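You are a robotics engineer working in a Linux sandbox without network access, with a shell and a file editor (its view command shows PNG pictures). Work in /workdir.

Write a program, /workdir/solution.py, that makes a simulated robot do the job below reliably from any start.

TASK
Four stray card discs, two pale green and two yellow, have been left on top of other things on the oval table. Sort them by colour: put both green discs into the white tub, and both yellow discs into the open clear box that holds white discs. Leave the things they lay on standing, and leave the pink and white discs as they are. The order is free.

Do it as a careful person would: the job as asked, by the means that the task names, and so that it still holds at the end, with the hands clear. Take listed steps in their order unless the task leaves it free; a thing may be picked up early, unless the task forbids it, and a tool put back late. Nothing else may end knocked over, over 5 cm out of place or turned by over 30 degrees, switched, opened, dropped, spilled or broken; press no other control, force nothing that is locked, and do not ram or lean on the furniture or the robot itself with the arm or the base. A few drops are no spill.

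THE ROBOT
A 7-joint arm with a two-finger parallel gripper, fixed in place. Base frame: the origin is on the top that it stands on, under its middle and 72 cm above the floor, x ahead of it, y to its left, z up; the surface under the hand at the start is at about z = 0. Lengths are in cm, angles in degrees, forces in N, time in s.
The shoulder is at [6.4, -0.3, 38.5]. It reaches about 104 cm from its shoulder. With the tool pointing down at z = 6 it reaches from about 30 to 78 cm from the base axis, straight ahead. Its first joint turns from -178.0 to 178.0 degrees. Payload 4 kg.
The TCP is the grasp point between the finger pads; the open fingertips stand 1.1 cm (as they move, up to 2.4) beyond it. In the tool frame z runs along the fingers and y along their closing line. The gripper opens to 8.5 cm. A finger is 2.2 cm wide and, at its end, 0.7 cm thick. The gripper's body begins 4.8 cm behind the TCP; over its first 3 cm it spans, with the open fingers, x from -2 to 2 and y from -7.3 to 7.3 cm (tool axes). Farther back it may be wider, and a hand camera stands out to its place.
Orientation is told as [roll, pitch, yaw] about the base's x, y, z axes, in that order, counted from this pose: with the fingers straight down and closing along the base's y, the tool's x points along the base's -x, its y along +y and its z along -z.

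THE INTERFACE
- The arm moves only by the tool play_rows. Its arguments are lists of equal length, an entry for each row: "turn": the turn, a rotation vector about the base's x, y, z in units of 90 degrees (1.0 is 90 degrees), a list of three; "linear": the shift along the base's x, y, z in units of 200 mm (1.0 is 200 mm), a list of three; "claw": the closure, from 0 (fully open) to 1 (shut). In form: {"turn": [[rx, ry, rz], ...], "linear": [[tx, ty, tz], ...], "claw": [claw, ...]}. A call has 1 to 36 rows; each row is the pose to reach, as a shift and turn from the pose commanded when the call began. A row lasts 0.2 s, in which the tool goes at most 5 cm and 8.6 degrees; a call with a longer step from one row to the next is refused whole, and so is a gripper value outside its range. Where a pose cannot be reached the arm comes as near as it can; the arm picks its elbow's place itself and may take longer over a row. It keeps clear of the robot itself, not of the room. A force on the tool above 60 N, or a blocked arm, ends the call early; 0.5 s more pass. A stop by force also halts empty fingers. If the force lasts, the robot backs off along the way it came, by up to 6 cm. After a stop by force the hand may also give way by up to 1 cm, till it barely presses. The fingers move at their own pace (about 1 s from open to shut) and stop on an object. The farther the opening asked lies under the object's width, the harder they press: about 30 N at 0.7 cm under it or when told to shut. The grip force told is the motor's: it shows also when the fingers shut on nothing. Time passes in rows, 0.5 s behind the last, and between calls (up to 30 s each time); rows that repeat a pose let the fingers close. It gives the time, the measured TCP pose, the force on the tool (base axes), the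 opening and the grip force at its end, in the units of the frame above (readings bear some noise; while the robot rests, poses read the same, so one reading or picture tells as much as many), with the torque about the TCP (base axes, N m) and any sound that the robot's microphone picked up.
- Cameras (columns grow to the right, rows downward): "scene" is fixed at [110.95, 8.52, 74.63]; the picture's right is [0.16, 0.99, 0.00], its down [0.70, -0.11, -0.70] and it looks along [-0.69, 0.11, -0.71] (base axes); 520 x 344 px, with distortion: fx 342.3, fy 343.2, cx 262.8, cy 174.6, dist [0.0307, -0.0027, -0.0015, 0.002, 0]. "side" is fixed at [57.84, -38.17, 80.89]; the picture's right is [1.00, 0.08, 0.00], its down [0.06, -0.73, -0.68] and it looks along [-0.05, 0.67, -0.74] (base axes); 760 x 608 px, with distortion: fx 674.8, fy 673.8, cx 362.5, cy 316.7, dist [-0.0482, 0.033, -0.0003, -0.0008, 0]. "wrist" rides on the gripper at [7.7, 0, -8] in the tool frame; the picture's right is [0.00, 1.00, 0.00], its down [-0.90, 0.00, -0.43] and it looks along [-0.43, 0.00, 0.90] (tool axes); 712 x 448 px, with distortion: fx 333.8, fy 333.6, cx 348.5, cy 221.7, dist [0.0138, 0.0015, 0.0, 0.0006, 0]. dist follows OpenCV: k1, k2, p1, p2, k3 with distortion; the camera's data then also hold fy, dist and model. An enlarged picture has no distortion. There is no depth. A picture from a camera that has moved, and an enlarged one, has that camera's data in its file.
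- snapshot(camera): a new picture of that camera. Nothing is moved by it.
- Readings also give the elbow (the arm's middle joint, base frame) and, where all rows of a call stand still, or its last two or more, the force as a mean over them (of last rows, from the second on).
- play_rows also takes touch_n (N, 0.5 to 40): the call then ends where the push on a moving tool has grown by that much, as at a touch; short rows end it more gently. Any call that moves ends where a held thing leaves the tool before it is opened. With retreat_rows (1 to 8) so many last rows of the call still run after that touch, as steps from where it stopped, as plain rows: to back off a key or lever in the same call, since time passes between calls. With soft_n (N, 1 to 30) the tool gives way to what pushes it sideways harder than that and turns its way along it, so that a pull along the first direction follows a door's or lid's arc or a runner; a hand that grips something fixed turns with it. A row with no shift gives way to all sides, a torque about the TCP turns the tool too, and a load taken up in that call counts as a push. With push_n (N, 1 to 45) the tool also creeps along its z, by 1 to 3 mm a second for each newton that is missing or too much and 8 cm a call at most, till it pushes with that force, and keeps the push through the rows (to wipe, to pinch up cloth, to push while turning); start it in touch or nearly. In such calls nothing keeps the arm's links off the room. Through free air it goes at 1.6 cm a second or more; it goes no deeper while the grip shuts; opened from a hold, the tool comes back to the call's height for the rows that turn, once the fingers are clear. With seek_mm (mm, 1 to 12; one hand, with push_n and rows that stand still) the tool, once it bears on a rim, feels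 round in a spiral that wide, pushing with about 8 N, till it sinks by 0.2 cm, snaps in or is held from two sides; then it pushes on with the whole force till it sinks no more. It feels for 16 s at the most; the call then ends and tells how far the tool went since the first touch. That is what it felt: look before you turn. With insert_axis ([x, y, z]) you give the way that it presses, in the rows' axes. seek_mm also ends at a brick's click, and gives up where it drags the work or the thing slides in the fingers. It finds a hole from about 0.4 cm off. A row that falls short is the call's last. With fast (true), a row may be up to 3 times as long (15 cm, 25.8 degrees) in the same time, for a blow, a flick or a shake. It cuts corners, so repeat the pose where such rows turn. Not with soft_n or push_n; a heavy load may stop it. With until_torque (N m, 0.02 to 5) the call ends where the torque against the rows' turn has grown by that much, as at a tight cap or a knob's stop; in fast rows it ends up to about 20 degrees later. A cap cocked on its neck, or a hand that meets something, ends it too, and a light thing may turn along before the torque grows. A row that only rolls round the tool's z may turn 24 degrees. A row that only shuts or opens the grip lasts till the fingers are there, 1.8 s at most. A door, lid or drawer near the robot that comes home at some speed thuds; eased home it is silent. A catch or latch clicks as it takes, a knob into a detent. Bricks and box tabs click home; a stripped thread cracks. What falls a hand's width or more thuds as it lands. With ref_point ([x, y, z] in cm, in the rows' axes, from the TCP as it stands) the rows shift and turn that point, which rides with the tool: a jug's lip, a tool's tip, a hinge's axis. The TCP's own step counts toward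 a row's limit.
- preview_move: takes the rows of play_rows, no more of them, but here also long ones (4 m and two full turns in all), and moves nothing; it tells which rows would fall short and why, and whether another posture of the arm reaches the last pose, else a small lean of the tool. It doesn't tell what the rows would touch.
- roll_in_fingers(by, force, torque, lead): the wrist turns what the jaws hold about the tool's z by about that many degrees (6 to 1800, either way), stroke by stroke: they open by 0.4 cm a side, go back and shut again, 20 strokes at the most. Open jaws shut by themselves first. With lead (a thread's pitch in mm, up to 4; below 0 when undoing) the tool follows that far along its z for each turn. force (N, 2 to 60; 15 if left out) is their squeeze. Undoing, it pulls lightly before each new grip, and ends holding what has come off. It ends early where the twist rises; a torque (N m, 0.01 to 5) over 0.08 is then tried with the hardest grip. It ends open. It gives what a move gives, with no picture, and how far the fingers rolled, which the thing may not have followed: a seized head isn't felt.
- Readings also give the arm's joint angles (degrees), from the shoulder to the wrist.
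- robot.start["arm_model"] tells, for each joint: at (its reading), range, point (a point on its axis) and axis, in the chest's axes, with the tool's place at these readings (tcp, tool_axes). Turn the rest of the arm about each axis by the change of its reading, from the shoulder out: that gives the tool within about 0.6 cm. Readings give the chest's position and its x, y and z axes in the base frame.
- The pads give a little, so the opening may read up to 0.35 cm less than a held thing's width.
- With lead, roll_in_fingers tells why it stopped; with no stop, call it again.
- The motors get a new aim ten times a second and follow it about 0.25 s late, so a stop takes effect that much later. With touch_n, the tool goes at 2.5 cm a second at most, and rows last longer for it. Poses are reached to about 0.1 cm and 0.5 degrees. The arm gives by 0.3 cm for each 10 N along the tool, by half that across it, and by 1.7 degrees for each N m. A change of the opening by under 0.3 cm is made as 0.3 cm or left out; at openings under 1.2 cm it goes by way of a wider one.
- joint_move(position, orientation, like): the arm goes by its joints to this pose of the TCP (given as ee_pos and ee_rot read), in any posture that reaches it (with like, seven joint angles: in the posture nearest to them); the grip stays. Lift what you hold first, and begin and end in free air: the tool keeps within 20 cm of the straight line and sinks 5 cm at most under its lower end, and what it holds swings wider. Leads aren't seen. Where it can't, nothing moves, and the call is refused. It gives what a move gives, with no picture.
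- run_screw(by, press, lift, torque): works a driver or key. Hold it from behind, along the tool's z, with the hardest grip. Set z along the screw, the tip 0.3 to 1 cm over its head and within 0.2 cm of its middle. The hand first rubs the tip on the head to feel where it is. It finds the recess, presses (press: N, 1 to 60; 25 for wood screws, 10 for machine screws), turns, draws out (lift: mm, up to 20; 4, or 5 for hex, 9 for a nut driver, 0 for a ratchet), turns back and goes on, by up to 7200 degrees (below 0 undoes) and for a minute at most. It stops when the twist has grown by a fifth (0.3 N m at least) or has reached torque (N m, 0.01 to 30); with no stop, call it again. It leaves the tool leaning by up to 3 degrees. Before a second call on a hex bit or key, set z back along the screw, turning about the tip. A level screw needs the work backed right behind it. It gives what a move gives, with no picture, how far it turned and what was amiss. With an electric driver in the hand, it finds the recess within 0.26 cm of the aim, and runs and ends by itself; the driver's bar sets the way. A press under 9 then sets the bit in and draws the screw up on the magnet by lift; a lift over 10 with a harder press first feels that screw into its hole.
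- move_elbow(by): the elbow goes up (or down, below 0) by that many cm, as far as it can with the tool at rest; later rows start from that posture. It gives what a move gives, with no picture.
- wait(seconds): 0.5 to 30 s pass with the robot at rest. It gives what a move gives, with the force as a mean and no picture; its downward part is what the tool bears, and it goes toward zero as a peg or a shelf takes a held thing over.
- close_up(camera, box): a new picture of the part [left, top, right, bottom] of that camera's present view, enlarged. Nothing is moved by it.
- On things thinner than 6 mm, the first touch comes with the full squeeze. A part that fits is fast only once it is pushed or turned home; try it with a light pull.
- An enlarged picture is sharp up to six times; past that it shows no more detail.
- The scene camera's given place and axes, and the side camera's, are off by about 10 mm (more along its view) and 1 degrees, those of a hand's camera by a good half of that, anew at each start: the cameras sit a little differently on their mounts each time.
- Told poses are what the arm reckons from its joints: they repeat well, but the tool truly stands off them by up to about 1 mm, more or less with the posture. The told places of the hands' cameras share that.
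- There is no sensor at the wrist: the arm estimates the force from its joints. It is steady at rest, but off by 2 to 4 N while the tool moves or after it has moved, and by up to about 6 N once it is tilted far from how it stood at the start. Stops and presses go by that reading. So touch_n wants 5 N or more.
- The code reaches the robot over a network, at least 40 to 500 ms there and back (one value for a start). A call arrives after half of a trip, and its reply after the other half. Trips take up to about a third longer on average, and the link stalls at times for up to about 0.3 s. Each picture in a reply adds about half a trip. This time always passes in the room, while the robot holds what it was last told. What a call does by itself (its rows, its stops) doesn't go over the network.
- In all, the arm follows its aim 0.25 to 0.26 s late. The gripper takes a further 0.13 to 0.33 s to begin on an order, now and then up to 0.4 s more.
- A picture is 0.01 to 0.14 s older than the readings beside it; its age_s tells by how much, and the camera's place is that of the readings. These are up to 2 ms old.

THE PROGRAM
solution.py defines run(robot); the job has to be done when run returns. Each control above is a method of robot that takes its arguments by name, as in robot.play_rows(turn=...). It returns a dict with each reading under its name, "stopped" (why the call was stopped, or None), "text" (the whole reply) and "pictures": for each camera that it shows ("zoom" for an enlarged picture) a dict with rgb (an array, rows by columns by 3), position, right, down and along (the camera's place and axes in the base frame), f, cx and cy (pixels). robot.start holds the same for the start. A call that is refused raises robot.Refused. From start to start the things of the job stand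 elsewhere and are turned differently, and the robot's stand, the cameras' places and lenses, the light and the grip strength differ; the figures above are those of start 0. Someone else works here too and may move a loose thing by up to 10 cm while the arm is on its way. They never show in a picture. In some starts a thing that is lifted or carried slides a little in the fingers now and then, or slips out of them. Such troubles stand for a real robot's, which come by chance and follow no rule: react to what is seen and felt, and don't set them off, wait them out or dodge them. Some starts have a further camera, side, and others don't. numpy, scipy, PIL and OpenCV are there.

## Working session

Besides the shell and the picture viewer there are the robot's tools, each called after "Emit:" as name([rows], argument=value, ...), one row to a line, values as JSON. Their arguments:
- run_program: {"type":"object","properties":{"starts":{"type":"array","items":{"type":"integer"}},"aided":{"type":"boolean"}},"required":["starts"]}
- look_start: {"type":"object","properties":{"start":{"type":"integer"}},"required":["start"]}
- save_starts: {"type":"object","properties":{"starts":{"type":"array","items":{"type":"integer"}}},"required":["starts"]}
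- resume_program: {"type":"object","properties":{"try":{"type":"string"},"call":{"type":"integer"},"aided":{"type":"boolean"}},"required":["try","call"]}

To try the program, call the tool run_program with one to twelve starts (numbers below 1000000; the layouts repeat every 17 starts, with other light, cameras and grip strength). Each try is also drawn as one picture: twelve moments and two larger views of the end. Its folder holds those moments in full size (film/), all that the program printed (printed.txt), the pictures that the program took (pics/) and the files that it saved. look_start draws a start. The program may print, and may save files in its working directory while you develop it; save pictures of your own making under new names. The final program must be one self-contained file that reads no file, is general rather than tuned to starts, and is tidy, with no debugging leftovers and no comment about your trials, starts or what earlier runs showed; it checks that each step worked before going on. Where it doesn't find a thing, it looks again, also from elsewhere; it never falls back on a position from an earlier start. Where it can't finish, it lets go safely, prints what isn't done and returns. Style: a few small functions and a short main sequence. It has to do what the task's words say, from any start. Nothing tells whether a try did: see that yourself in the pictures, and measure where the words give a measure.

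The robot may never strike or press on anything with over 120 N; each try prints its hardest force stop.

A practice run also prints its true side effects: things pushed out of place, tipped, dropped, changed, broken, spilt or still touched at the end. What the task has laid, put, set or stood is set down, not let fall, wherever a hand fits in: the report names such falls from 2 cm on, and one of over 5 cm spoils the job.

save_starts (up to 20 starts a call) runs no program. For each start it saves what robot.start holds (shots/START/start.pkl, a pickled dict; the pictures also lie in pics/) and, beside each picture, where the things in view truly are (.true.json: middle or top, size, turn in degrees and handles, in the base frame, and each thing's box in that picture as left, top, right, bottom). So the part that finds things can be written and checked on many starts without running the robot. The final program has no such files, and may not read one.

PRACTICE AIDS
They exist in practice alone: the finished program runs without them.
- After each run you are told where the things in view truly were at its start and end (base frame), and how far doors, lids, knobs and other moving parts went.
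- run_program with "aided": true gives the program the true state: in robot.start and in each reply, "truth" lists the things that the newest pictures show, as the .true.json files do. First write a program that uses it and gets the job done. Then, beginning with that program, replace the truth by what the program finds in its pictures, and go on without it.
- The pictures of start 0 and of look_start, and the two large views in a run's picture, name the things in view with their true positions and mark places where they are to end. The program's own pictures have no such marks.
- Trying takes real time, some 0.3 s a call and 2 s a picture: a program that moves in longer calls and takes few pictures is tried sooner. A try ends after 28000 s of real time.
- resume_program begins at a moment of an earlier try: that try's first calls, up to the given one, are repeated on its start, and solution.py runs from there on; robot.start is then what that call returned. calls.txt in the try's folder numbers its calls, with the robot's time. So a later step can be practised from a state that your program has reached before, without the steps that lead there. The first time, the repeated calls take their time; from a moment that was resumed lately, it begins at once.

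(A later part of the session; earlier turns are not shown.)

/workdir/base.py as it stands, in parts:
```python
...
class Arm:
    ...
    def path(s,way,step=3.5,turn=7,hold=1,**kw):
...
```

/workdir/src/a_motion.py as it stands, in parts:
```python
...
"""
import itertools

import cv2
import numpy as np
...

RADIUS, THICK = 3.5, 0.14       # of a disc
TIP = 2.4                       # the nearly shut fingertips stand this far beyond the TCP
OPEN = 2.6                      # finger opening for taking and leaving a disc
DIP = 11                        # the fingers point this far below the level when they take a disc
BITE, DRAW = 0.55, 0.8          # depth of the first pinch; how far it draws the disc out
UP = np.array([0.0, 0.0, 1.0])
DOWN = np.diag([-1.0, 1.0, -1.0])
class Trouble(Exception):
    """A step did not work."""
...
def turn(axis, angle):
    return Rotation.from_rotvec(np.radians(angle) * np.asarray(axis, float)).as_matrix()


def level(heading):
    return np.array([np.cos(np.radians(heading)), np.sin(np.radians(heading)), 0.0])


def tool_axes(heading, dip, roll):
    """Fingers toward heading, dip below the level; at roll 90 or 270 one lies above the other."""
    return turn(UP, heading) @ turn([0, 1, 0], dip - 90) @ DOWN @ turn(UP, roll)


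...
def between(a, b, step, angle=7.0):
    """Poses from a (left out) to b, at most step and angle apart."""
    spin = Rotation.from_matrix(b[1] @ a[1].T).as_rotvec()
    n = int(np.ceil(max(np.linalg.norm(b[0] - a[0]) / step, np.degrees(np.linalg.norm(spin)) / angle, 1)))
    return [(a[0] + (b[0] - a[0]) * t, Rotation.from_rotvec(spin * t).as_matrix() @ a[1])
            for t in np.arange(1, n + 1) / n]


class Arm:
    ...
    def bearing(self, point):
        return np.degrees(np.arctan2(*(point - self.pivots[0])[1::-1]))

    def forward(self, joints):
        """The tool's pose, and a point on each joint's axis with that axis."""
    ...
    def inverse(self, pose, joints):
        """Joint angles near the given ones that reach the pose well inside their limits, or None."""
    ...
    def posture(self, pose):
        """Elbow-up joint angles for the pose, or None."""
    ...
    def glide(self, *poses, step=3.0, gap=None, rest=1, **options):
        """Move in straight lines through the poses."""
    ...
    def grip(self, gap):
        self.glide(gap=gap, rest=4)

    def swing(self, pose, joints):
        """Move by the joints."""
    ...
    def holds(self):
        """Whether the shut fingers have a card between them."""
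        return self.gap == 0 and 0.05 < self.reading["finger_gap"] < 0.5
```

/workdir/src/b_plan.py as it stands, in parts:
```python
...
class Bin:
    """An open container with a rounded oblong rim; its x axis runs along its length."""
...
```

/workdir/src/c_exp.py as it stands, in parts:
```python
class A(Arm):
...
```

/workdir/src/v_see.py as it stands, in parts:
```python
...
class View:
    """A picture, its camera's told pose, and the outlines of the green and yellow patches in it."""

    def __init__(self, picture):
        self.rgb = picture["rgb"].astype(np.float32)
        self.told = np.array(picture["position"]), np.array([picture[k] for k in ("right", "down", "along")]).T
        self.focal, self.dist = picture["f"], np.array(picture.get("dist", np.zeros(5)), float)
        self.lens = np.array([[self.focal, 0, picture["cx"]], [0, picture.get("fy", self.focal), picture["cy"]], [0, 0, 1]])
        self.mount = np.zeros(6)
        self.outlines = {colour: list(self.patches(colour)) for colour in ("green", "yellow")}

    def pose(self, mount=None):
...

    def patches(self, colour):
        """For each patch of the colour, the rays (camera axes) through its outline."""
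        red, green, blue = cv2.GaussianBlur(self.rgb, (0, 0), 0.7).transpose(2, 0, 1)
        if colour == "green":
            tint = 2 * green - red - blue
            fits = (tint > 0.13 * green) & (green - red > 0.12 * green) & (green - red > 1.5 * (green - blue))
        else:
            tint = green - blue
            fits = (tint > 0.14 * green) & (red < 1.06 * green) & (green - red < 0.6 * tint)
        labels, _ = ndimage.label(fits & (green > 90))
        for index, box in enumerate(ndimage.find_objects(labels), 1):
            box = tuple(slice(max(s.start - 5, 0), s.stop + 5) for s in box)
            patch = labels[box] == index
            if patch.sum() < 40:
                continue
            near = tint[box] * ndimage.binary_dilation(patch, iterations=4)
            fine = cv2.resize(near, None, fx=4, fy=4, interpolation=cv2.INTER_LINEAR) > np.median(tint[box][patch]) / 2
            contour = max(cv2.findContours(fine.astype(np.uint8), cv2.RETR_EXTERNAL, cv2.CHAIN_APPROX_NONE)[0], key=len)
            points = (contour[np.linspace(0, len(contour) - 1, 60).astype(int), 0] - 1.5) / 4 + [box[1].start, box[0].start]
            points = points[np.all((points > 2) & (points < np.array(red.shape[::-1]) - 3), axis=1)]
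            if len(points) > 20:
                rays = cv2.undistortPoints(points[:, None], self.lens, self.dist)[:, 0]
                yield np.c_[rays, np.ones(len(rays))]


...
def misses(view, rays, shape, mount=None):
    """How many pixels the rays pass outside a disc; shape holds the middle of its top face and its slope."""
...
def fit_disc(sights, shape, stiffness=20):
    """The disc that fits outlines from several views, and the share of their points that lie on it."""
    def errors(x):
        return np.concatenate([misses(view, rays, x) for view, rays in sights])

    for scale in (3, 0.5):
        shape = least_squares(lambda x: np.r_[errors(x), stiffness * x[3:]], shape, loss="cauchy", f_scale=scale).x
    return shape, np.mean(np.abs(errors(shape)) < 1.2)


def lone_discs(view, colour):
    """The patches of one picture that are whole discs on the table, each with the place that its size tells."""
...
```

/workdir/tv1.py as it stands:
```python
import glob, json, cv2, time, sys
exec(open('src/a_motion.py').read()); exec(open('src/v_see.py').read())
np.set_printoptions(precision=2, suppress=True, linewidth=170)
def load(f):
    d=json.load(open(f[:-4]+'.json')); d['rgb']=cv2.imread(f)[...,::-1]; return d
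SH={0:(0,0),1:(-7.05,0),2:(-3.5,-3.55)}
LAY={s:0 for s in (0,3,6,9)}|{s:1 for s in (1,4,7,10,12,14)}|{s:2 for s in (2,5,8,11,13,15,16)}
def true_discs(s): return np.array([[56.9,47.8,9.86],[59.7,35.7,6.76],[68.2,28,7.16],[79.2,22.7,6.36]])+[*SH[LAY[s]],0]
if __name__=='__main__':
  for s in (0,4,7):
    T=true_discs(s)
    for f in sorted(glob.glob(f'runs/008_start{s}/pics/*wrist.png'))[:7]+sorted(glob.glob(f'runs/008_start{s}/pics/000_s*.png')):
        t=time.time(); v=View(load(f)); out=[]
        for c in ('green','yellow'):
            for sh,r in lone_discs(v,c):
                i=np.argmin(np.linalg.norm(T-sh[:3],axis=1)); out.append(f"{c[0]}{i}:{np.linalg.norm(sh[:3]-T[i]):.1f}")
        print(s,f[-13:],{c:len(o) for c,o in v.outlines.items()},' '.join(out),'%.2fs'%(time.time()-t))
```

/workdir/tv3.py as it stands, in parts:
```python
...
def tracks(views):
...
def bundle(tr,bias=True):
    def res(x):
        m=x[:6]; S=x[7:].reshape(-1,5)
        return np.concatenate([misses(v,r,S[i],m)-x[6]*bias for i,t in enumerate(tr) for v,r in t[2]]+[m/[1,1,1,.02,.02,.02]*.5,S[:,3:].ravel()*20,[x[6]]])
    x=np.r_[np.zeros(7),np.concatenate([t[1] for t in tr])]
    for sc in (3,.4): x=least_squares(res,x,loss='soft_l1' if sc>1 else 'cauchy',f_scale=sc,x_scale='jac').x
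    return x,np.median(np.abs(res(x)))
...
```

View /workdir/m1.png

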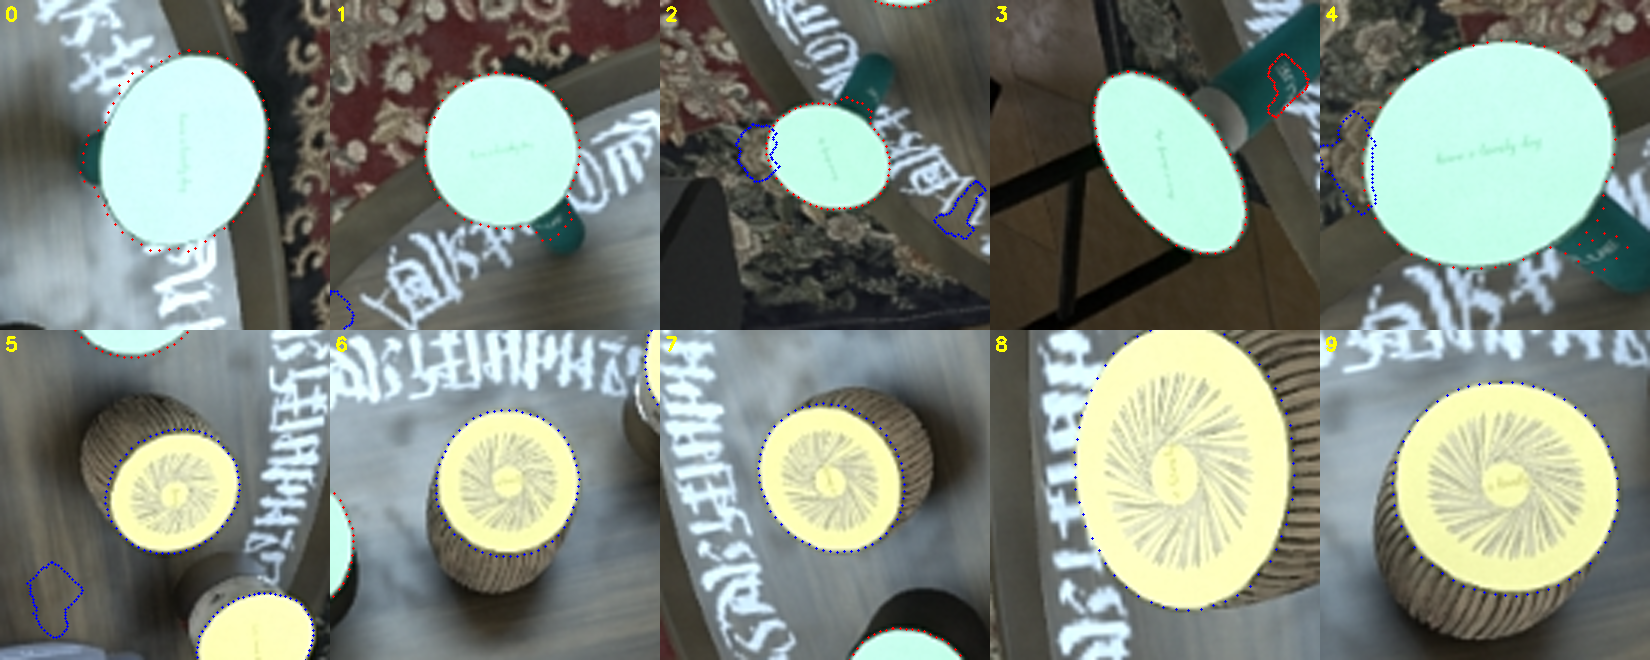

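```bash
cd /workdir && python3 - <<'E'
s=open('src/v_see.py').read()
s=s.replace('''            near = tint[box] * ndimage.binary_dilation(patch, iterations=4)
            fine = cv2.resize(near, None, fx=4, fy=4, interpolation=cv2.INTER_LINEAR) > np.median(tint[box][patch]) / 2
''','''            cover = np.minimum(tint[box] / np.median(tint[box][patch]), BR * green[box] / np.median(green[box][patch]))
            cover *= ndimage.binary_dilation(patch, iterations=4)
            fine = cv2.resize(cover, None, fx=4, fy=4, interpolation=cv2.INTER_LINEAR) > 0.5
''').replace("(green > 90)","(green > 100)")
open('src/v_see.py','w').write(s)
E
cat > tv5.py <<'E'
import sys, tv1
from tv3 import *
from multiprocessing import Pool
def one(a):
    s,br,th=a; tv1.BR=br; tv1.THICK=th
    T=true_discs(s); fs=sorted(glob.glob(f'runs/008_start{s}/pics/*wrist.png'))
    V=[View(load(f)) for f in fs[1:7]]; tr=tracks(V); x,rms=bundle(tr)
    S=x[7:].reshape(-1,5); e=[(S[np.argmin(np.linalg.norm(S[:,:3]-p,axis=1))]-np.r_[p,0,0]) for p in T]
    near=[]
    for d in range(4 if s not in (4,8,10,12) else 1):
        p=T[3-d]; c='yellow' if d<2 else 'green'; sh=S[np.argmin(np.linalg.norm(S[:,:3]-p,axis=1))]
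        sights=[]
        for k in (0,1):
            v=View(load(fs[7+11*d+k])); v.mount=x[:6]
            r=min(v.outlines[c],key=lambda r:np.median(np.abs(misses(v,r,sh)))); sights.append((v,r))
        f,share=fit_disc(sights,sh); near.append(np.r_[f[:3]-p,np.degrees(f[3:]),share])
    return e,near,x[6],rms
with Pool(8) as P:
  for br,th in ((1,.14),(1.2,.14),(1,.08),(0.85,.08)):
    R=P.map(one,[(s,br,th) for s in (0,2,3,4,5,6,7,8,9,10,11,12)])
    e=np.vstack([r[0] for r in R]); n=np.vstack([r[1] for r in R])
    print(br,th,'far',e.mean(0)[:3],e.std(0)[:3],'near',n.mean(0),n.std(0),'z range',n[:,2].min().round(2),n[:,2].max().round(2),'bias',np.round([r[2] for r in R],1))
E
nproc; OMP_NUM_THREADS=1 python3 tv5.py
```

```text
2
1 0.14 far [ 0.02 -0.02  0.05] [0.06 0.09 0.05] near [-0.05 -0.08  0.11  0.86  0.54  0.92] [0.08 0.1  0.05 0.4  0.42 0.05] z range -0.01 0.21 bias [-0.2 -0.1 -0.2  0.1 -0.2 -0.2 -0.1 -0.1  0.  -0.4 -0.1 -0.3]
1.2 0.14 far [ 0.02 -0.02  0.05] [0.06 0.09 0.05] near [-0.05 -0.07  0.1   0.73  0.47  0.93] [0.08 0.1  0.05 0.38 0.41 0.05] z range -0.03 0.21 bias [-0.2 -0.  -0.2  0.2 -0.1 -0.2 -0.1 -0.1  0.  -0.4 -0.1 -0.3]
1 0.08 far [ 0.01 -0.02  0.03] [0.06 0.09 0.05] near [-0.06 -0.07  0.08  0.44  0.31  0.94] [0.08 0.1  0.05 0.23 0.26 0.05] z range -0.04 0.18 bias [-0.2 -0.1 -0.2  0.1 -0.1 -0.1 -0.1 -0.1  0.  -0.4 -0.1 -0.3]
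0.85 0.08 far [ 0.02 -0.02  0.04] [0.06 0.09 0.05] near [-0.05 -0.06  0.08  0.64  0.39  0.93] [0.08 0.1  0.05 0.28 0.3  0.05] z range -0.03 0.18 bias [-0.3 -0.2 -0.2 -0.  -0.2 -0.2 -0.2 -0.2 -0.1 -0.4 -0.2 -0.4]
```

```bash
cd /workdir && sed -i 's/BR \* green\[box\]/green[box]/' src/v_see.py && sed -i 's/^RADIUS, THICK = 3.5, 0.14 /RADIUS, THICK = 3.5, 0.1  /' src/a_motion.py && cat > src/w_bins.py <<'E'
def rim_of(bin_):
    """Points along a bin's rim and the outward directions there, in the bin's own axes."""
    angles = np.linspace(0, 2 * np.pi, 120, endpoint=False)
    points = np.c_[np.cos(angles), np.sin(angles)]
    points = points / np.abs(points).max(axis=1)[:, None] * bin_.half
    core = np.clip(points, bin_.corner - bin_.half, bin_.half - bin_.corner)
    outward = (points - core) / np.linalg.norm(points - core, axis=1)[:, None]
    return np.c_[core + outward * bin_.corner, 0 * angles], np.c_[outward, 0 * angles]


def shade(view, points):
    """The logarithm of the picture's brightness at the points; nan outside the picture."""
    pixels = view.pixels(points)
    return ndimage.map_coordinates(view.shades, [pixels[..., 1], pixels[..., 0]], order=1, cval=np.nan)


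def rim_contrast(views, bin_, rim, axes, width=0.2):
    """From -1 to 1: how much of the rim shows as an edge that is brighter on its inside."""
    points, outward = rim_of(bin_)
    inner, outer = (rim + (points + side * width * outward) @ axes.T for side in (-1, 1))
    return np.mean([np.nan_to_num(np.tanh((shade(v, inner) - shade(v, outer)) / 0.15)) for v in views])


def find_bin(views, bin_, around, spread):
    """Search the plane of the rim for its outline, then fit it freely. Gives the contrast, the rim and the axes."""
    cell = 0.4
    span = np.arange(-spread, spread, cell)
    grid = np.stack(np.meshgrid(around[0] + span, around[1] + span, [bin_.height], indexing="ij"), axis=-1)[:, :, 0]
    edges = np.zeros((2,) + grid.shape[:2], np.float32)
    for view in views:
        slopes = np.nan_to_num(np.gradient(shade(view, grid)))
        edges += slopes / (np.linalg.norm(slopes, axis=0) + 0.05)
    points, outward = rim_of(bin_)
    guesses = []
    for yaw in range(0, 180, 3):
        axes, kernel = turn(UP, yaw), np.zeros((2, 71, 71), np.float32)
        cells = np.round(points @ axes.T / cell).astype(int) + 35
        kernel[:, cells[:, 0], cells[:, 1]] = -(outward @ axes.T)[:, :2].T
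        scores = sum(cv2.filter2D(e, -1, k, borderType=cv2.BORDER_CONSTANT) for e, k in zip(edges, kernel))
        guesses.append((scores.max(), grid[np.unravel_index(scores.argmax(), scores.shape)], yaw))

    def placed(x):
        return x[:3], turn(UP, 6 * x[3]) @ Rotation.from_rotvec([x[4] / 8, x[5] / 8, 0]).as_matrix()

    fits = []
    for _, rim, yaw in sorted(guesses, key=lambda g: -g[0])[:4]:
        x = np.r_[rim, yaw / 6, 0, 0]
        for width in (0.5, 0.2):
            x = minimize(lambda x: -rim_contrast(views, bin_, *placed(x), width), x, method="BFGS",
                         options={"eps": 0.02, "maxiter": 25}).x
        fits.append((rim_contrast(views, bin_, *placed(x)), *placed(x)))
    return max(fits, key=lambda f: f[0])
E
python3 - <<'E'
s=open('/workdir/src/v_see.py').read()
s=s.replace("        self.mount = np.zeros(6)\n","        self.mount = np.zeros(6)\n        self.shades = np.log(cv2.GaussianBlur(self.rgb.mean(axis=2), (0, 0), 0.7) + 20)\n")
open('/workdir/src/v_see.py','w').write(s)
E
cat > tv6.py <<'E'
import tv1
from tv3 import *
exec(open('src/b_plan.py').read()); exec(open('src/w_bins.py').read())
bins={"green": Bin("white tub", 18.7, 15.6, 11.6, 2.0, 0.11, 0.6), "yellow": Bin("clear box", 15.9, 10.4, 6.3, 1.5, 0.12, 1.1)}
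def true_bins(s):
    sh=np.array([*SH[LAY[s]],0]); A=turn(UP,-39)@turn([0,1,0],-5)
    return {'green':(np.array([33.3,44.6,11.6])+sh,turn(UP,58)),'yellow':(np.array([60.3,-1.3,3.4])+sh+A[:,2]*3,A)}
import os,pickle
def cal(s):
    fs=sorted(glob.glob(f'runs/008_start{s}/pics/*wrist.png')); V=[View(load(f)) for f in fs[1:7]]
    if not os.path.exists(f'/tmp/m{s}.npy'): np.save(f'/tmp/m{s}.npy',bundle(tracks(V))[0][:6])
    m=np.load(f'/tmp/m{s}.npy')
    for v in V: v.mount=m
    return fs,V,m
if __name__=='__main__':
  for s in (0,2,3,4,5,6,7,8,9,10,11,12):
    fs,V,m=cal(s); out=[]; t=time.time()
    for c,b in bins.items():
        sc,rim,ax=find_bin(V[:3],b,[52,22],50); R,A=true_bins(s)[c]
        out+= ['%.2f'%sc,rim-R,'yaw %.1f'%((np.degrees(np.arctan2(ax[1,0],ax[0,0])-np.arctan2(A[1,0],A[0,0]))+90)%180-90),np.degrees(ax[:2,2]-A[:2,2]).round(1),'|']
    print(s,*out,'%.1fs'%(time.time()-t))
E
python3 tv6.py
```

```text
0 0.73 [-0.03 -0.08 -0.01] yaw -0.7 [ 0.5 -0.1] | 0.76 [0.37 0.05 0.01] yaw 0.5 [7.3 3.5] | 4.0s
2 0.72 [-0.03 -0.03  0.08] yaw -1.2 [ 0.1 -0.9] | 0.76 [ 0.27  0.02 -0.09] yaw 0.3 [6.3 2.2] | 4.0s
3 0.74 [0.06 0.02 0.05] yaw -1.0 [ 0.  -0.7] | 0.77 [ 0.45  0.07 -0.05] yaw 0.1 [6.3 3. ] | 3.7s
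4 0.72 [-0.05 -0.28  0.06] yaw -0.5 [0.2 0.3] | 0.78 [0.44 0.1  0.14] yaw 0.2 [6.6 1.8] | 3.4s
5 0.72 [-0.09 -0.08 -0.03] yaw -1.3 [-0.5 -1.5] | 0.76 [ 0.29 -0.01 -0.08] yaw 0.3 [5.8 1.3] | 3.5s
6 0.74 [-0.04 -0.18  0.08] yaw -1.1 [-0.2 -0.8] | 0.77 [ 0.3  -0.14 -0.1 ] yaw 0.3 [6.1 1.7] | 3.8s
7 0.69 [-0.06 -0.16  0.03] yaw -0.7 [-0.1 -0.5] | 0.77 [0.43 0.23 0.14] yaw -0.2 [7.8 4.1] | 3.4s
8 0.73 [0.03 0.14 0.04] yaw -1.4 [-0.2 -1.4] | 0.76 [ 0.2   0.19 -0.09] yaw 0.0 [6.9 2.2] | 3.7s
9 0.71 [-0.08 -0.07  0.05] yaw -1.0 [ 0.1 -0.8] | 0.76 [ 0.27  0.01 -0.11] yaw 0.1 [6.3 2.3] | 3.9s
10 0.71 [-0.16  0.08  0.25] yaw -0.8 [ 0.5 -0.6] | 0.77 [ 0.16  0.17 -0.03] yaw 0.5 [6.3 2.5] | 3.9s
11 0.74 [-0.1  -0.06 -0.08] yaw -0.9 [-0.4 -1.1] | 0.77 [ 0.35  0.07 -0.07] yaw 0.8 [5.8 1.8] | 3.6s
12 0.70 [-0.11 -0.15 -0.03] yaw -0.5 [0.2 0.2] | 0.77 [ 0.33  0.07 -0.04] yaw 0.1 [7.2 3.4] | 3.5s
```

```bash
cd /workdir && mkdir -p p && python3 - <<'E'
a=open('src/a_motion.py').read()
a='\n'.join(l for l in a.split('\n') if '#DEV' not in l)
a=a.replace("BITE, DRAW = 0.55, 0.8          # depth of the first pinch; how far it draws the disc out\n",
"DEEP, DRAW = 1.8, 1.2           # the depth of a good grip; how far a disc may be drawn off its support's middle\n")
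a=a.replace("import itertools\n","import itertools\nfrom collections import namedtuple\n")
open('p/1_arm.py','w').write(a.rstrip()+'\n\n\n')
v=open('src/v_see.py').read()
v=v.replace("def __init__(self, picture):","def __init__(self, picture, mount=np.zeros(6)):").replace("self.mount = np.zeros(6)","self.mount = mount")
open('p/2_see.py','w').write(v.rstrip()+'''


def gather(views):
    """The discs that show in two views or more: colour, rough shape and outlines."""
    found = []
    for view, colour in itertools.product(views, COLOURS):
        for shape, rays in lone_discs(view, colour):
            same = [f for f in found if f[0] == colour and np.linalg.norm(f[1][:3] - shape[:3]) < 4]
            if same:
                same[0][2].append((view, rays))
            else:
                found.append((colour, shape, [(view, rays)]))
    return [f for f in found if len(f[2]) > 1]


def calibrate(found):
    """The shift and turn of the wrist camera's mount that make all views of the discs agree."""
    def errors(x):
        mount, blur, shapes = x[:6], x[6], x[7:].reshape(-1, 5)
        gaps = [misses(view, rays, shape, mount) - blur
                for shape, (_, _, sights) in zip(shapes, found) for view, rays in sights]
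        return np.r_[np.concatenate(gaps), mount * [0.5, 0.5, 0.5, 25, 25, 25], blur, 20 * shapes[:, 3:].ravel()]

    x = np.r_[np.zeros(7), np.ravel([shape for _, shape, _ in found])]
    for loss, scale in (("soft_l1", 3), ("cauchy", 0.4)):
        x = least_squares(errors, x, loss=loss, f_scale=scale, x_scale="jac", max_nfev=60).x
    return x[:6]


''')
s=open('p/2_see.py').read().replace('for colour in ("green", "yellow")}','for colour in COLOURS}')
open('p/2_see.py','w').write(s)
s=open('p/1_arm.py').read().replace("UP = np.array(",'COLOURS = ("green", "yellow")\nUP = np.array(')
open('p/1_arm.py','w').write(s)
E
cat > p/3_scene.py <<'E'
# ---------------------------------------------------------------- the bins

class Bin:
    """An open container with a rounded oblong rim; its x axis runs along its length."""

    def __init__(self, name, length, width, height, corner, taper, filled):
        self.name, self.half = name, np.array([length, width]) / 2
        self.height, self.corner, self.taper, self.filled = height, corner, taper, filled
        self.rim, self.axes = None, None
        angles = np.linspace(0, 2 * np.pi, 120, endpoint=False)
        points = np.c_[np.cos(angles), np.sin(angles)]
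        points = points / np.abs(points).max(axis=1)[:, None] * self.half
        core = np.clip(points, corner - self.half, self.half - corner)
        outward = (points - core) / np.linalg.norm(points - core, axis=1)[:, None]
        self.outline, self.outward = np.c_[core + outward * corner, 0 * angles], np.c_[outward, 0 * angles]

    def outside(self, points):
        """How far outside the wall (below 0: inside) the points lie, and how high over the rim."""
        local = (points - self.rim) @ self.axes
        over = np.abs(local[:, :2]) - self.half + self.corner
        beyond = np.linalg.norm(np.maximum(over, 0), axis=1) + np.minimum(over.max(axis=1), 0) - self.corner
        return beyond + 0.2 - self.taper * np.minimum(local[:, 2], 0), local[:, 2]

    def wall_distance(self, points):
        beyond, height = self.outside(points)
        return np.hypot(beyond, np.maximum(height, 0)) - 0.2

    def contains(self, point):
        return self.rim is not None and max(np.ravel(self.outside(point[None]))) < 0

    def on_floor(self, x, y):
        """A point on top of what lies in the bin."""
        return self.rim + self.axes @ [x, y, self.filled - self.height]

    def contrast(self, views, rim, axes, width=0.2):
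        """From -1 to 1: how much of the rim, placed so, shows as an edge that is brighter on its inside."""
        inner, outer = (rim + (self.outline + side * width * self.outward) @ axes.T for side in (-1, 1))
        return np.mean([np.nan_to_num(np.tanh((v.shade(inner) - v.shade(outer)) / 0.15)) for v in views])

    def guesses(self, views, around, spread, cell=0.4):
        """The places and turns at which the outline best matches the edges in the plane of the rim."""
        span = np.arange(-spread, spread, cell)
        grid = np.stack(np.meshgrid(around[0] + span, around[1] + span, self.height, indexing="ij"), axis=-1)[:, :, 0]
        slopes = [np.nan_to_num(np.gradient(view.shade(grid))) for view in views]
        edges = sum(s / (np.linalg.norm(s, axis=0) + 0.05) for s in slopes).astype(np.float32)
        matches = []
        for yaw in range(0, 180, 3):
            axes, kernel = turn(UP, yaw), np.zeros((2, 71, 71), np.float32)
            cells = np.round(self.outline @ axes.T / cell).astype(int) + 35
            kernel[:, cells[:, 0], cells[:, 1]] = -(self.outward @ axes.T)[:, :2].T
            scores = sum(cv2.filter2D(e, -1, k, borderType=cv2.BORDER_CONSTANT) for e, k in zip(edges, kernel))
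            matches.append((scores.max(), grid[np.unravel_index(scores.argmax(), scores.shape)], yaw))
        return [match[1:] for match in sorted(matches, key=lambda m: -m[0])[:3]]

    def fit(self, views, around, spread):
        """The contrast, middle and axes of the rim that fits the views best."""
        def placed(x):
            return x[:3], turn(UP, 6 * x[3]) @ turn([x[4], x[5], 0], 7)

        fits = []
        for rim, yaw in self.guesses(views, around, spread):
            x = np.r_[rim, yaw / 6, 0, 0]
            for width in (0.5, 0.2):
                x = minimize(lambda x: -self.contrast(views, *placed(x), width), x,
                             options={"eps": 0.02, "maxiter": 25}).x
            fits.append((self.contrast(views, *placed(x)), *placed(x)))
        return max(fits, key=lambda f: f[0])


# ---------------------------------------------------------------- what stands where

Disc = namedtuple("Disc", "colour shape")


class Scene:
    def __init__(self, arm):
        self.arm, self.mount, self.middle = arm, None, None
        self.bins = {"green": Bin("white tub", 18.7, 15.6, 11.6, 2.0, 0.11, 0.7),
                     "yellow": Bin("clear box", 15.9, 10.4, 6.0, 1.5, 0.12, 0.9)}
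        self.strays, self.supports, self.laid = [], [], dict.fromkeys(COLOURS, 0)

    def look(self):
        picture = self.arm.robot.snapshot(camera="wrist")["pictures"]["wrist"]
        return View(picture) if self.mount is None else View(picture, self.mount)

    def look_at(self, target, *stances):
        """Views of the target from those stances (dip, roll, distance) that the arm can take."""
        views = []
        for dip, roll, distance in stances:
            axes = tool_axes(self.arm.bearing(target), dip, roll)
            pose = target - axes @ ([7.7, 0, -8] + distance * np.array([-0.3, 0, 0.954])), axes
            joints = self.arm.posture(pose)
            if joints is not None:
                travel(self.arm, self, pose, joints)
                views.append(self.look())
        return views

    def find_table(self):
        """Aim the surveys just short of the stray discs; sweep round the robot if the first pictures show none."""
        views = (View(picture) for picture in self.arm.robot.start["pictures"].values())
        sweep = (view for bearing in (0, 45, -45, 90, -90, 135, -135)
                 for view in self.look_at(50 * level(bearing), (65, 180, 55)))
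        places = []
        for view in itertools.chain(views, sweep):
            places += [shape[:3] for colour in COLOURS for shape, _ in lone_discs(view, colour)]
            if len(places) >= 6:
                break
        if not places:
            raise Trouble("no green or yellow disc is in sight")
        middle = np.median(places, axis=0)
        self.middle = np.r_[(middle - 14 * level(self.arm.bearing(middle)))[:2], 3]

    def survey(self, offset=np.zeros(3)):
        """Find the bins and the discs that are not in their bins."""
        views = self.look_at(self.middle + offset, (85, 90, 55), (65, 180, 55), (85, 270, 55))
        found = gather(views)
        if self.mount is None and len(found) > 1:
            aim = np.mean([shape[:3] for _, shape, _ in found], axis=0)
            found = gather(views + self.look_at(aim, (50, 270, 32), (50, 180, 32), (50, 90, 32)))
            self.mount = calibrate(found)
            for view in views + [view for f in found for view, _ in f[2]]:
                view.mount = self.mount
        for bin_ in self.bins.values():
            contrast, rim, axes = bin_.fit(views, self.middle + offset, 50)
            if contrast > 0.55:
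                bin_.rim, bin_.axes = rim, axes
        discs = [Disc(colour, fit_disc(sights, shape)[0]) for colour, shape, sights in found]
        self.strays = [d for d in discs if not self.bins[d.colour].contains(d.shape[:3])]
        self.supports += [d.shape[:3] for d in self.strays
                          if d.shape[2] > 4.5 and self.support_of(d.shape[:3]) is None]

    def support_of(self, point):
        """The top of the thing that a disc at this point lies on, or None."""
        return next((top for top in self.supports if np.linalg.norm(top - point) < 3.5), None)

    def sight(self, disc):
        """A new view, and the outline of the disc in it."""
        view = self.look()
        gaps = [np.median(np.abs(misses(view, rays, disc.shape))) for rays in view.outlines[disc.colour]]
        reach = np.linalg.norm(disc.shape[:3] - view.pose()[0])
        if min(gaps, default=np.inf) > view.focal / reach:
            raise Trouble(f"a {disc.colour} disc is no longer where it was")
        return view, view.outlines[disc.colour][np.argmin(gaps)]

    def shows_in_bin(self, colour):
        """Whether a new view shows a disc's worth of the colour on the floor of its bin."""
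        view, bin_ = self.look(), self.bins[colour]
        place, axes = view.pose()
        for rays in view.outlines[colour]:
            rays = rays @ axes.T
            points = place + rays * ((bin_.on_floor(0, 0)[2] - place[2]) / rays[:, 2:])
            if bin_.contains(points.mean(axis=0)) and cv2.contourArea(points[:, :2].astype(np.float32)) > 12:
                return True
        return False


E
cat > p/4_clear.py <<'E'
# ---------------------------------------------------------------- keeping clear

def hand_balls(gap):
    """Spheres (x, y, z, radius) in the tool frame that enclose the hand and wrist."""
    half = gap / 2
    finger = [(0.7, half + 0.2, 2.0, 0.5), (0.5, half + 0.7, 1.0, 0.8), (0.5, half + 0.8, -0.2, 0.9),
              (0.8, half + 1.0, -1.6, 1.2), (1.0, half + 0.8, -4.0, 1.3)]
    knuckle = (5.8 + 0.25 * half, -6.7 - 0.6 * half)
    finger += [(0.7, y, z, 0.85) for y, z in np.linspace((half + 2.3, -2.6), knuckle, 5)]
    balls = [(sx * x, sy * y, z, r) for x, y, z, r in finger for sx in (-1, 1) for sy in (-1, 1)]
    balls += [(0, 0, z, 4.4) for z in (-9.5, -12, -15, -18, -21, -24, -27)] + [(0, 0, -31, 5.5)]
    balls += [(8.3, 0, -9.7, 2.0), (5.5, 0, -10.8, 1.3), (-5.5, 0, -9.8, 2.1)]
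    balls += [(5.8, y, -15.5, 2.4) for y in (-3, 0, 3)]
    return np.array(balls)


HAND = hand_balls(OPEN)


def balls_at(pose, balls=HAND):
    return np.c_[balls[:, :3] @ pose[1].T + pose[0], balls[:, 3]]


def arm_balls(arm, joints):
    pose, pivots, _ = arm.forward(joints)
    forearm = np.c_[np.linspace(pivots[3], pivots[5], 7), np.full(7, 5.5)]
    return np.vstack([balls_at(pose), forearm])


def clearance(scene, balls, spared=None):
    """The least distance of the spheres from the robot's stand, the bins and the supports but the spared one."""
    points, radii = balls[:, :3], balls[:, 3]
    gaps = [np.linalg.norm(np.maximum(np.abs(points) - [17, 30, 12], 0), axis=1)]
    gaps += [b.wall_distance(points) for b in scene.bins.values() if b.rim is not None]
    for top in scene.supports:
        if top is not spared:
            beside = np.linalg.norm(points[:, :2] - top[:2], axis=1) - 4.0
            gaps.append(np.hypot(np.maximum(beside, 0), np.maximum(points[:, 2] - top[2], 0)))
    return float(np.min(np.array(gaps) - radii))


def room_along(scene, poses, spared=None):
    """The least clearance of the hand on straight moves through the poses."""
    steps = [p for a, b in zip(poses, poses[1:]) for p in between(a, b, 2)]
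    return clearance(scene, np.vstack([balls_at(p) for p in steps]), spared)


def follow(arm, poses):
    """Joint angles for the first and the last of the poses if straight moves through them are in reach, or None."""
    first = joints = arm.posture(poses[0])
    for pose in (p for a, b in zip(poses, poses[1:]) for p in between(a, b, 5, 10)):
        before, joints = joints, None if joints is None else arm.inverse(pose, joints)
        if joints is None or np.abs(joints - before).max() > 30 or joints[3] > arm.limits[1, 3] - 5:
            return None
    return first, joints


def travel(arm, scene, pose, joints):
    """Swing through free air to a pose, by way of a high one if the direct way is tight."""
    steps = np.vstack([arm_balls(arm, q) for q in np.linspace(arm.joints, joints, 16)[1:-1]])
    if min(clearance(scene, steps), np.min(steps[:, 2] - steps[:, 3]) - 3) < 3:
        middle = (arm.joints + joints) / 2
        middle[1] -= 25
        arm.swing(arm.forward(middle)[0], middle)
    arm.swing(pose, joints)


def back_off(arm):
    """Draw the fingers back out of where they are and raise the hand into free air."""
    if arm.pose[0][2] < 20:
        behind = arm.pose[0] - 4 * arm.pose[1][:, 2]
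        arm.glide((behind, arm.pose[1]), (np.r_[behind[:2], 24], arm.pose[1]), step=1.5)


E
cat > p/5_take.py <<'E'
# ---------------------------------------------------------------- taking a disc

def pinch_pose(shape, heading, roll, bite, under=0.3):
    """The lower fingertip lies bite beyond the disc's near edge, which it passes under with that much room."""
    axes = tool_axes(heading, DIP, roll)
    ahead = level(heading) - UP * (level(heading)[:2] @ shape[3:])
    edge = shape[:3] - RADIUS * ahead / np.linalg.norm(ahead) - UP * (THICK + under)
    return edge + axes[:, 2] * (bite - TIP) + axes[:, 1] * np.sign(axes[2, 1]) * OPEN / 2, axes


def way_in(shape, heading, roll):
    """Poses from free air to just in front of a disc."""
    return [(shape[:3] + UP * 17, tool_axes(heading, 40, roll)),
            pinch_pose(shape, heading, roll, -2.5, -4.5), pinch_pose(shape, heading, roll, -1.2)]


def plan_pinch(arm, scene, shape):
    """The heading and roll with much room for the hand and much overhang, and the joint angles to begin with."""
    support = scene.support_of(shape[:3])
    options = []
    for swerve, roll in itertools.product(range(-60, 61, 10), (90, 270)):
        heading = arm.bearing(shape[:3]) + swerve
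        poses = way_in(shape, heading, roll) + [pinch_pose(shape, heading, roll, DEEP)]
        room = room_along(scene, poses, support)
        overhang = (support - shape[:3]) @ level(heading)
        if room > 0.3:
            options.append((min(room, 2.5) + 3 * overhang - abs(swerve - 5) / 40, heading, roll, poses))
    for _, heading, roll, poses in sorted(options, key=lambda o: -o[0]):
        joints = follow(arm, poses)
        if joints and clearance(scene, arm_balls(arm, joints[1]), support) > 0.3:
            return heading, roll, joints[0]
    raise Trouble("there is no room to reach a disc")


def slide_under(arm, scene, disc, heading, roll):
    """Slide the lower finger under the disc till its support is seen to yield. Gives the depth reached."""
    def progress():
        return fit_disc([scene.sight(disc)], disc.shape, 500)[0][:3] @ level(heading)

    arm.glide(pinch_pose(disc.shape, heading, roll, -0.2), step=0.5)
    before = progress()
    for bite in np.arange(0.55, DEEP + 0.01, 0.25):
        arm.glide(pinch_pose(disc.shape, heading, roll, bite), step=0.25)
        pushed = progress() - before
        if pushed > 0.08:
            break
    return bite - pushed


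def take(arm, scene, disc):
    """Pinch the disc's overhang, if need be draw it out and grip it deeper, and lift it. Gives the grip's depth."""
    heading, roll, joints = plan_pinch(arm, scene, disc.shape)
    support, ahead = scene.support_of(disc.shape[:3]), level(heading)
    arm.grip(OPEN)
    travel(arm, scene, way_in(disc.shape, heading, roll)[0], joints)
    scene.sight(disc)
    for tries_left in (2, 1, 0):
        sights = []
        for stage in (2, 1, 2)[tries_left == 2:]:
            arm.glide(way_in(disc.shape, heading, roll)[stage], step=1.5)
            sights.append(scene.sight(disc))
            disc = disc._replace(shape=fit_disc(sights, disc.shape)[0])
        depth = slide_under(arm, scene, disc, heading, roll)
        arm.grip(0)
        draw = min(DEEP + 0.1 - depth, DRAW - (support - disc.shape[:3]) @ ahead)
        if not arm.holds() or draw < 0.5 or not tries_left:
            break
        arm.glide((arm.pose[0] - ahead * draw, arm.pose[1]), step=0.3)
        arm.grip(OPEN)
        disc = disc._replace(shape=disc.shape - np.r_[ahead * draw, 0, 0])
    if not arm.holds():
        arm.grip(OPEN)
        raise Trouble(f"the fingers missed a {disc.colour} disc")
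    arm.glide((arm.pose[0] + UP * 2, arm.pose[1]), step=0.7, rest=0)
    arm.glide((np.r_[arm.pose[0][:2], 20], arm.pose[1]), step=1.5)
    return depth


E
cat > p/6_lay.py <<'E'
# ---------------------------------------------------------------- laying it down

def lay_poses(foot, reach, heading, roll, dip, last_dip, height):
    """Over the bin; the disc standing on foot; the lower fingertip at height, behind the leaning disc; out again."""
    axes, last_axes = tool_axes(heading, dip, roll), tool_axes(heading, last_dip, roll)
    stand = foot + UP * 0.4 - axes[:, 2] * reach
    tip = foot - level(heading) * (np.sqrt(4 * RADIUS ** 2 - height ** 2) + 0.6) + UP * height
    low = tip - last_axes[:, 2] * TIP + np.cross(last_axes[:, 2], level(heading + 90)) * OPEN / 2
    return [(np.r_[stand[:2], 25], axes), (stand, axes), (low, last_axes), (np.r_[low[:2], 24], last_axes)]


def plan_laying(arm, scene, bin_, depth):
    """Poses that let the disc down as low as the bin's walls allow, and the joint angles to begin with."""
    reach = TIP + 2 * RADIUS - depth
    ring = np.linspace(0, 2 * np.pi, 12, endpoint=False)
    card = np.c_[RADIUS * np.sin(ring), 0 * ring, reach - RADIUS + RADIUS * np.cos(ring), 0 * ring]
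    yaw = np.degrees(np.arctan2(bin_.axes[1, 0], bin_.axes[0, 0]))
    options = []
    for skew, roll, dips, ahead, aside, height in itertools.product(
            (-30, -15, 0, 15, 30, 150, 165, 180, 195, 210), (90, 270), ((50, 55), (62, 70), (74, 80), (76, 90)),
            (3.5, 4.5, 5.5, 6.5), (-1.5, 0, 1.5), (2, 3, 4)):
        foot = bin_.on_floor(*(level(skew) * ahead + level(skew + 90) * aside)[:2])
        poses = lay_poses(foot, reach, yaw + skew, roll, *dips, height)
        balls = np.vstack([balls_at(poses[1], card), balls_at(poses[1]), balls_at(poses[2])])
        room = np.min(bin_.wall_distance(balls[:, :3]) - balls[:, 3])
        if room > 0.5:
            options.append((min(room, 1.1) - 0.15 * height - dips[0] / 400, poses))
    for _, poses in sorted(options, key=lambda o: -o[0]):
        joints = room_along(scene, poses) > 0.5 and follow(arm, poses)
        if joints:
            return poses, joints[0]
    raise Trouble(f"there is no room to reach into the {bin_.name}")


def lay(arm, scene, colour, depth):
    """Stand the held disc on its edge in its bin, then let it down along the lower finger."""
    bin_ = scene.bins[colour]
    for _ in range(3):
        (over, stand, low, out), joints = plan_laying(arm, scene, bin_, depth)
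        travel(arm, scene, over, joints)
        if np.linalg.norm((bin_.fit([scene.look()], bin_.rim, 25)[1] - bin_.rim)[:2]) < 0.8:
            break
        scene.survey()
    else:
        raise Trouble(f"the {bin_.name} is not where it was")
    arm.glide((stand[0] + UP * 2, stand[1]), step=1.5, rest=0)
    arm.glide(stand, step=0.5)
    if not arm.holds():
        raise Trouble(f"a {colour} disc slipped out of the fingers")
    arm.grip(OPEN)
    arm.glide(low, step=0.6)
    arm.glide(out, step=2)
    if not scene.shows_in_bin(colour):
        raise Trouble(f"no {colour} disc shows in the {bin_.name}")
    scene.laid[colour] += 1


E
cat > p/9_run.py <<'E'
# ---------------------------------------------------------------- the job

def run(robot):
    arm = Arm(robot)
    scene = Scene(arm)
    scene.find_table()
    for _ in range(8):
        try:
            scene.survey()
            discs = [d for d in scene.strays if scene.support_of(d.shape[:3]) is not None]
            if not discs:
                break
            disc = min(discs, key=lambda d: arm.bearing(d.shape[:3]))
            lay(arm, scene, disc.colour, take(arm, scene, disc))
        except Trouble as trouble:
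            print("Trouble:", trouble)
            back_off(arm)
    print(scene.laid, scene.strays)
E
python3 - <<'E'
s=open('/workdir/p/2_see.py').read()
s=s.replace('''    def patches(self, colour):''','''    def shade(self, points):
        """The logarithm of the picture's brightness at the points; nan outside the picture."""
        pixels = self.pixels(points)
        return ndimage.map_coordinates(self.shades, [pixels[..., 1], pixels[..., 0]], order=1, cval=np.nan)

    def patches(self, colour):''')
s=s.replace("np.r_[errors(x), stiffness * x[3:]], shape, loss=\"cauchy\", f_scale=scale).x","np.r_[errors(x), np.tile(x[3:] - slope, 10) * stiffness / 3], shape, loss=\"cauchy\", f_scale=scale, max_nfev=40).x")
s=s.replace("    for scale in (3, 0.5):","    slope = shape[3:]\n    for scale in (3, 0.5):")
open('/workdir/p/2_see.py','w').write(s)
E
cat > dev.py <<'E'


# ---- development only
np.set_printoptions(precision=2, suppress=True, linewidth=170)
LOG = []
def debug(*a): LOG.append(" ".join(str(x) for x in a))
def _short(x):
    if isinstance(x, (float, np.floating)): return "%.2f" % x
    if isinstance(x, np.ndarray): return str(x) if x.size < 8 else ""
    if isinstance(x, (tuple, list)): return "(" + " ".join(_short(y) for y in x[:4]) + ")"
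    return str(x) if isinstance(x, (int, str, bool, type(None))) else ""
def _wrap(owner, name, after=None):
    f = getattr(owner, name) if owner else globals()[name]
    def g(*a, **k):
        try: r = f(*a, **k)
        except Trouble as e:
            debug(name, "TROUBLE", e); raise
        debug(*(after(a, r) if after else (name, _short(r)))); return r
    setattr(owner, name, g) if owner else globals().__setitem__(name, g)
_wrap(Arm, "arrive", lambda a, r: ("  t%.1f" % a[0].reading["time"], a[0].pose[0], a[0].reading["contact_force"], a[0].reading["finger_gap"], a[0].joints.round()))
for _n in ("calibrate", "plan_pinch", "slide_under", "take", "plan_laying"): _wrap(None, _n)
_wrap(Bin, "fit", lambda a, r: ("fit", a[0].name, "%.2f" % r[0], r[1], r[2][:, 0], r[2][:, 2]))
_wrap(Scene, "survey", lambda a, r: ("survey", *[(d.colour, d.shape) for d in a[0].strays]))
_wrap(Scene, "shows_in_bin")
_look = Scene.look
def _look2(self):
    r = self.arm.robot.snapshot(camera="wrist"); pic = r["pictures"]["wrist"]
    if "truth" in r:
        debug("TRUTH", [(t["centre"], t.get("tilt")) for t in r["truth"] if t["name"] == "card disc" and np.linalg.norm(np.array(t["centre"]) - self.arm.pose[0]) < 9 and t["centre"][2] > 0.45])
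    return View(pic) if self.mount is None else View(pic, self.mount)
Scene.look = _look2
_fit = fit_disc
def fit_disc(sights, shape, stiffness=20):
    r = _fit(sights, shape, stiffness)
    if stiffness != 10: debug("fit_disc", len(sights), r[0], "%.2f" % r[1])
    return r
_run = run
def run(robot):
    try: _run(robot)
    finally: open("log.txt", "w").write("\n".join(LOG))
E
cat > build.sh <<'E'
cd /workdir; if [ "$1" = final ]; then cat p/[1-9]*.py > solution.py; else cat p/[1-9]*.py dev.py $1 > solution.py; fi; python3 -m pyflakes solution.py 2>/dev/null | head; python3 -c "import ast;ast.parse(open('/workdir/solution.py').read())"; wc -l solution.py
E
sh build.sh
```

```text
700 solution.py
```

Emit:
run_program(starts=[4], aided=true)

```text
start 4: the program ran to its end; ended at 456 s after 222 calls; force stops 0; side effects: none; picture: runs/011_start4/film.png
truly, at the start (base frame, cm): card disc middle [72.1, 22.7, 6.3], turned -45.0 degrees; purple-seal clip box middle [53.2, -1.3, 3.4], turned -39.0 degrees; card disc middle [61.2, 28.0, 7.1], turned -45.0 degrees; card disc middle [52.7, 35.7, 6.7], turned -45.0 degrees; storage tub middle [26.2, 44.6, 5.8], turned -32.0 degrees; card disc middle [49.8, 47.7, 9.8], turned -45.0 degrees; card disc middle [25.8, 41.4, 0.4], turned 134.0 degrees; card disc middle [26.6, 49.5, 0.4], turned 140.0 degrees
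truly, at the end (base frame, cm): card disc middle [52.2, 0.3, 1.1], turned -73.0 degrees; purple-seal clip box middle [53.2, -1.3, 3.4], turned -39.0 degrees; card disc middle [52.1, 0.4, 1.2], turned 82.0 degrees; card disc middle [27.7, 46.9, 0.5], turned -75.0 degrees; storage tub middle [26.2, 44.6, 5.8], turned -32.0 degrees; card disc middle [26.5, 46.6, 0.7], turned 123.0 degrees
truly, parts that move: dial turns from 0 (shut) to 355 (open) degrees: 0 at the start, 0 to 0.4 on the way, 0.4 at the end; purple lid one-dot clip turns from 90 (shut) to 0 (open) degrees: -4 at the start, -4 to -4 on the way, -4 at the end; purple lid two-dot clip turns from 90 (shut) to 0 (open) degrees: -5 at the start, -5 to -5 on the way, -5 at the end; purple lid four-dot clip turns from 90 (shut) to 0 (open) degrees: 6 at the start, 6 to 6 on the way, 6 at the end; purple lid three-dot clip turns from 90 (shut) to 0 (open) degrees: 12 at the start, 12 to 12 on the way, 12 at the end
{'green': 2, 'yellow': 2} []
```

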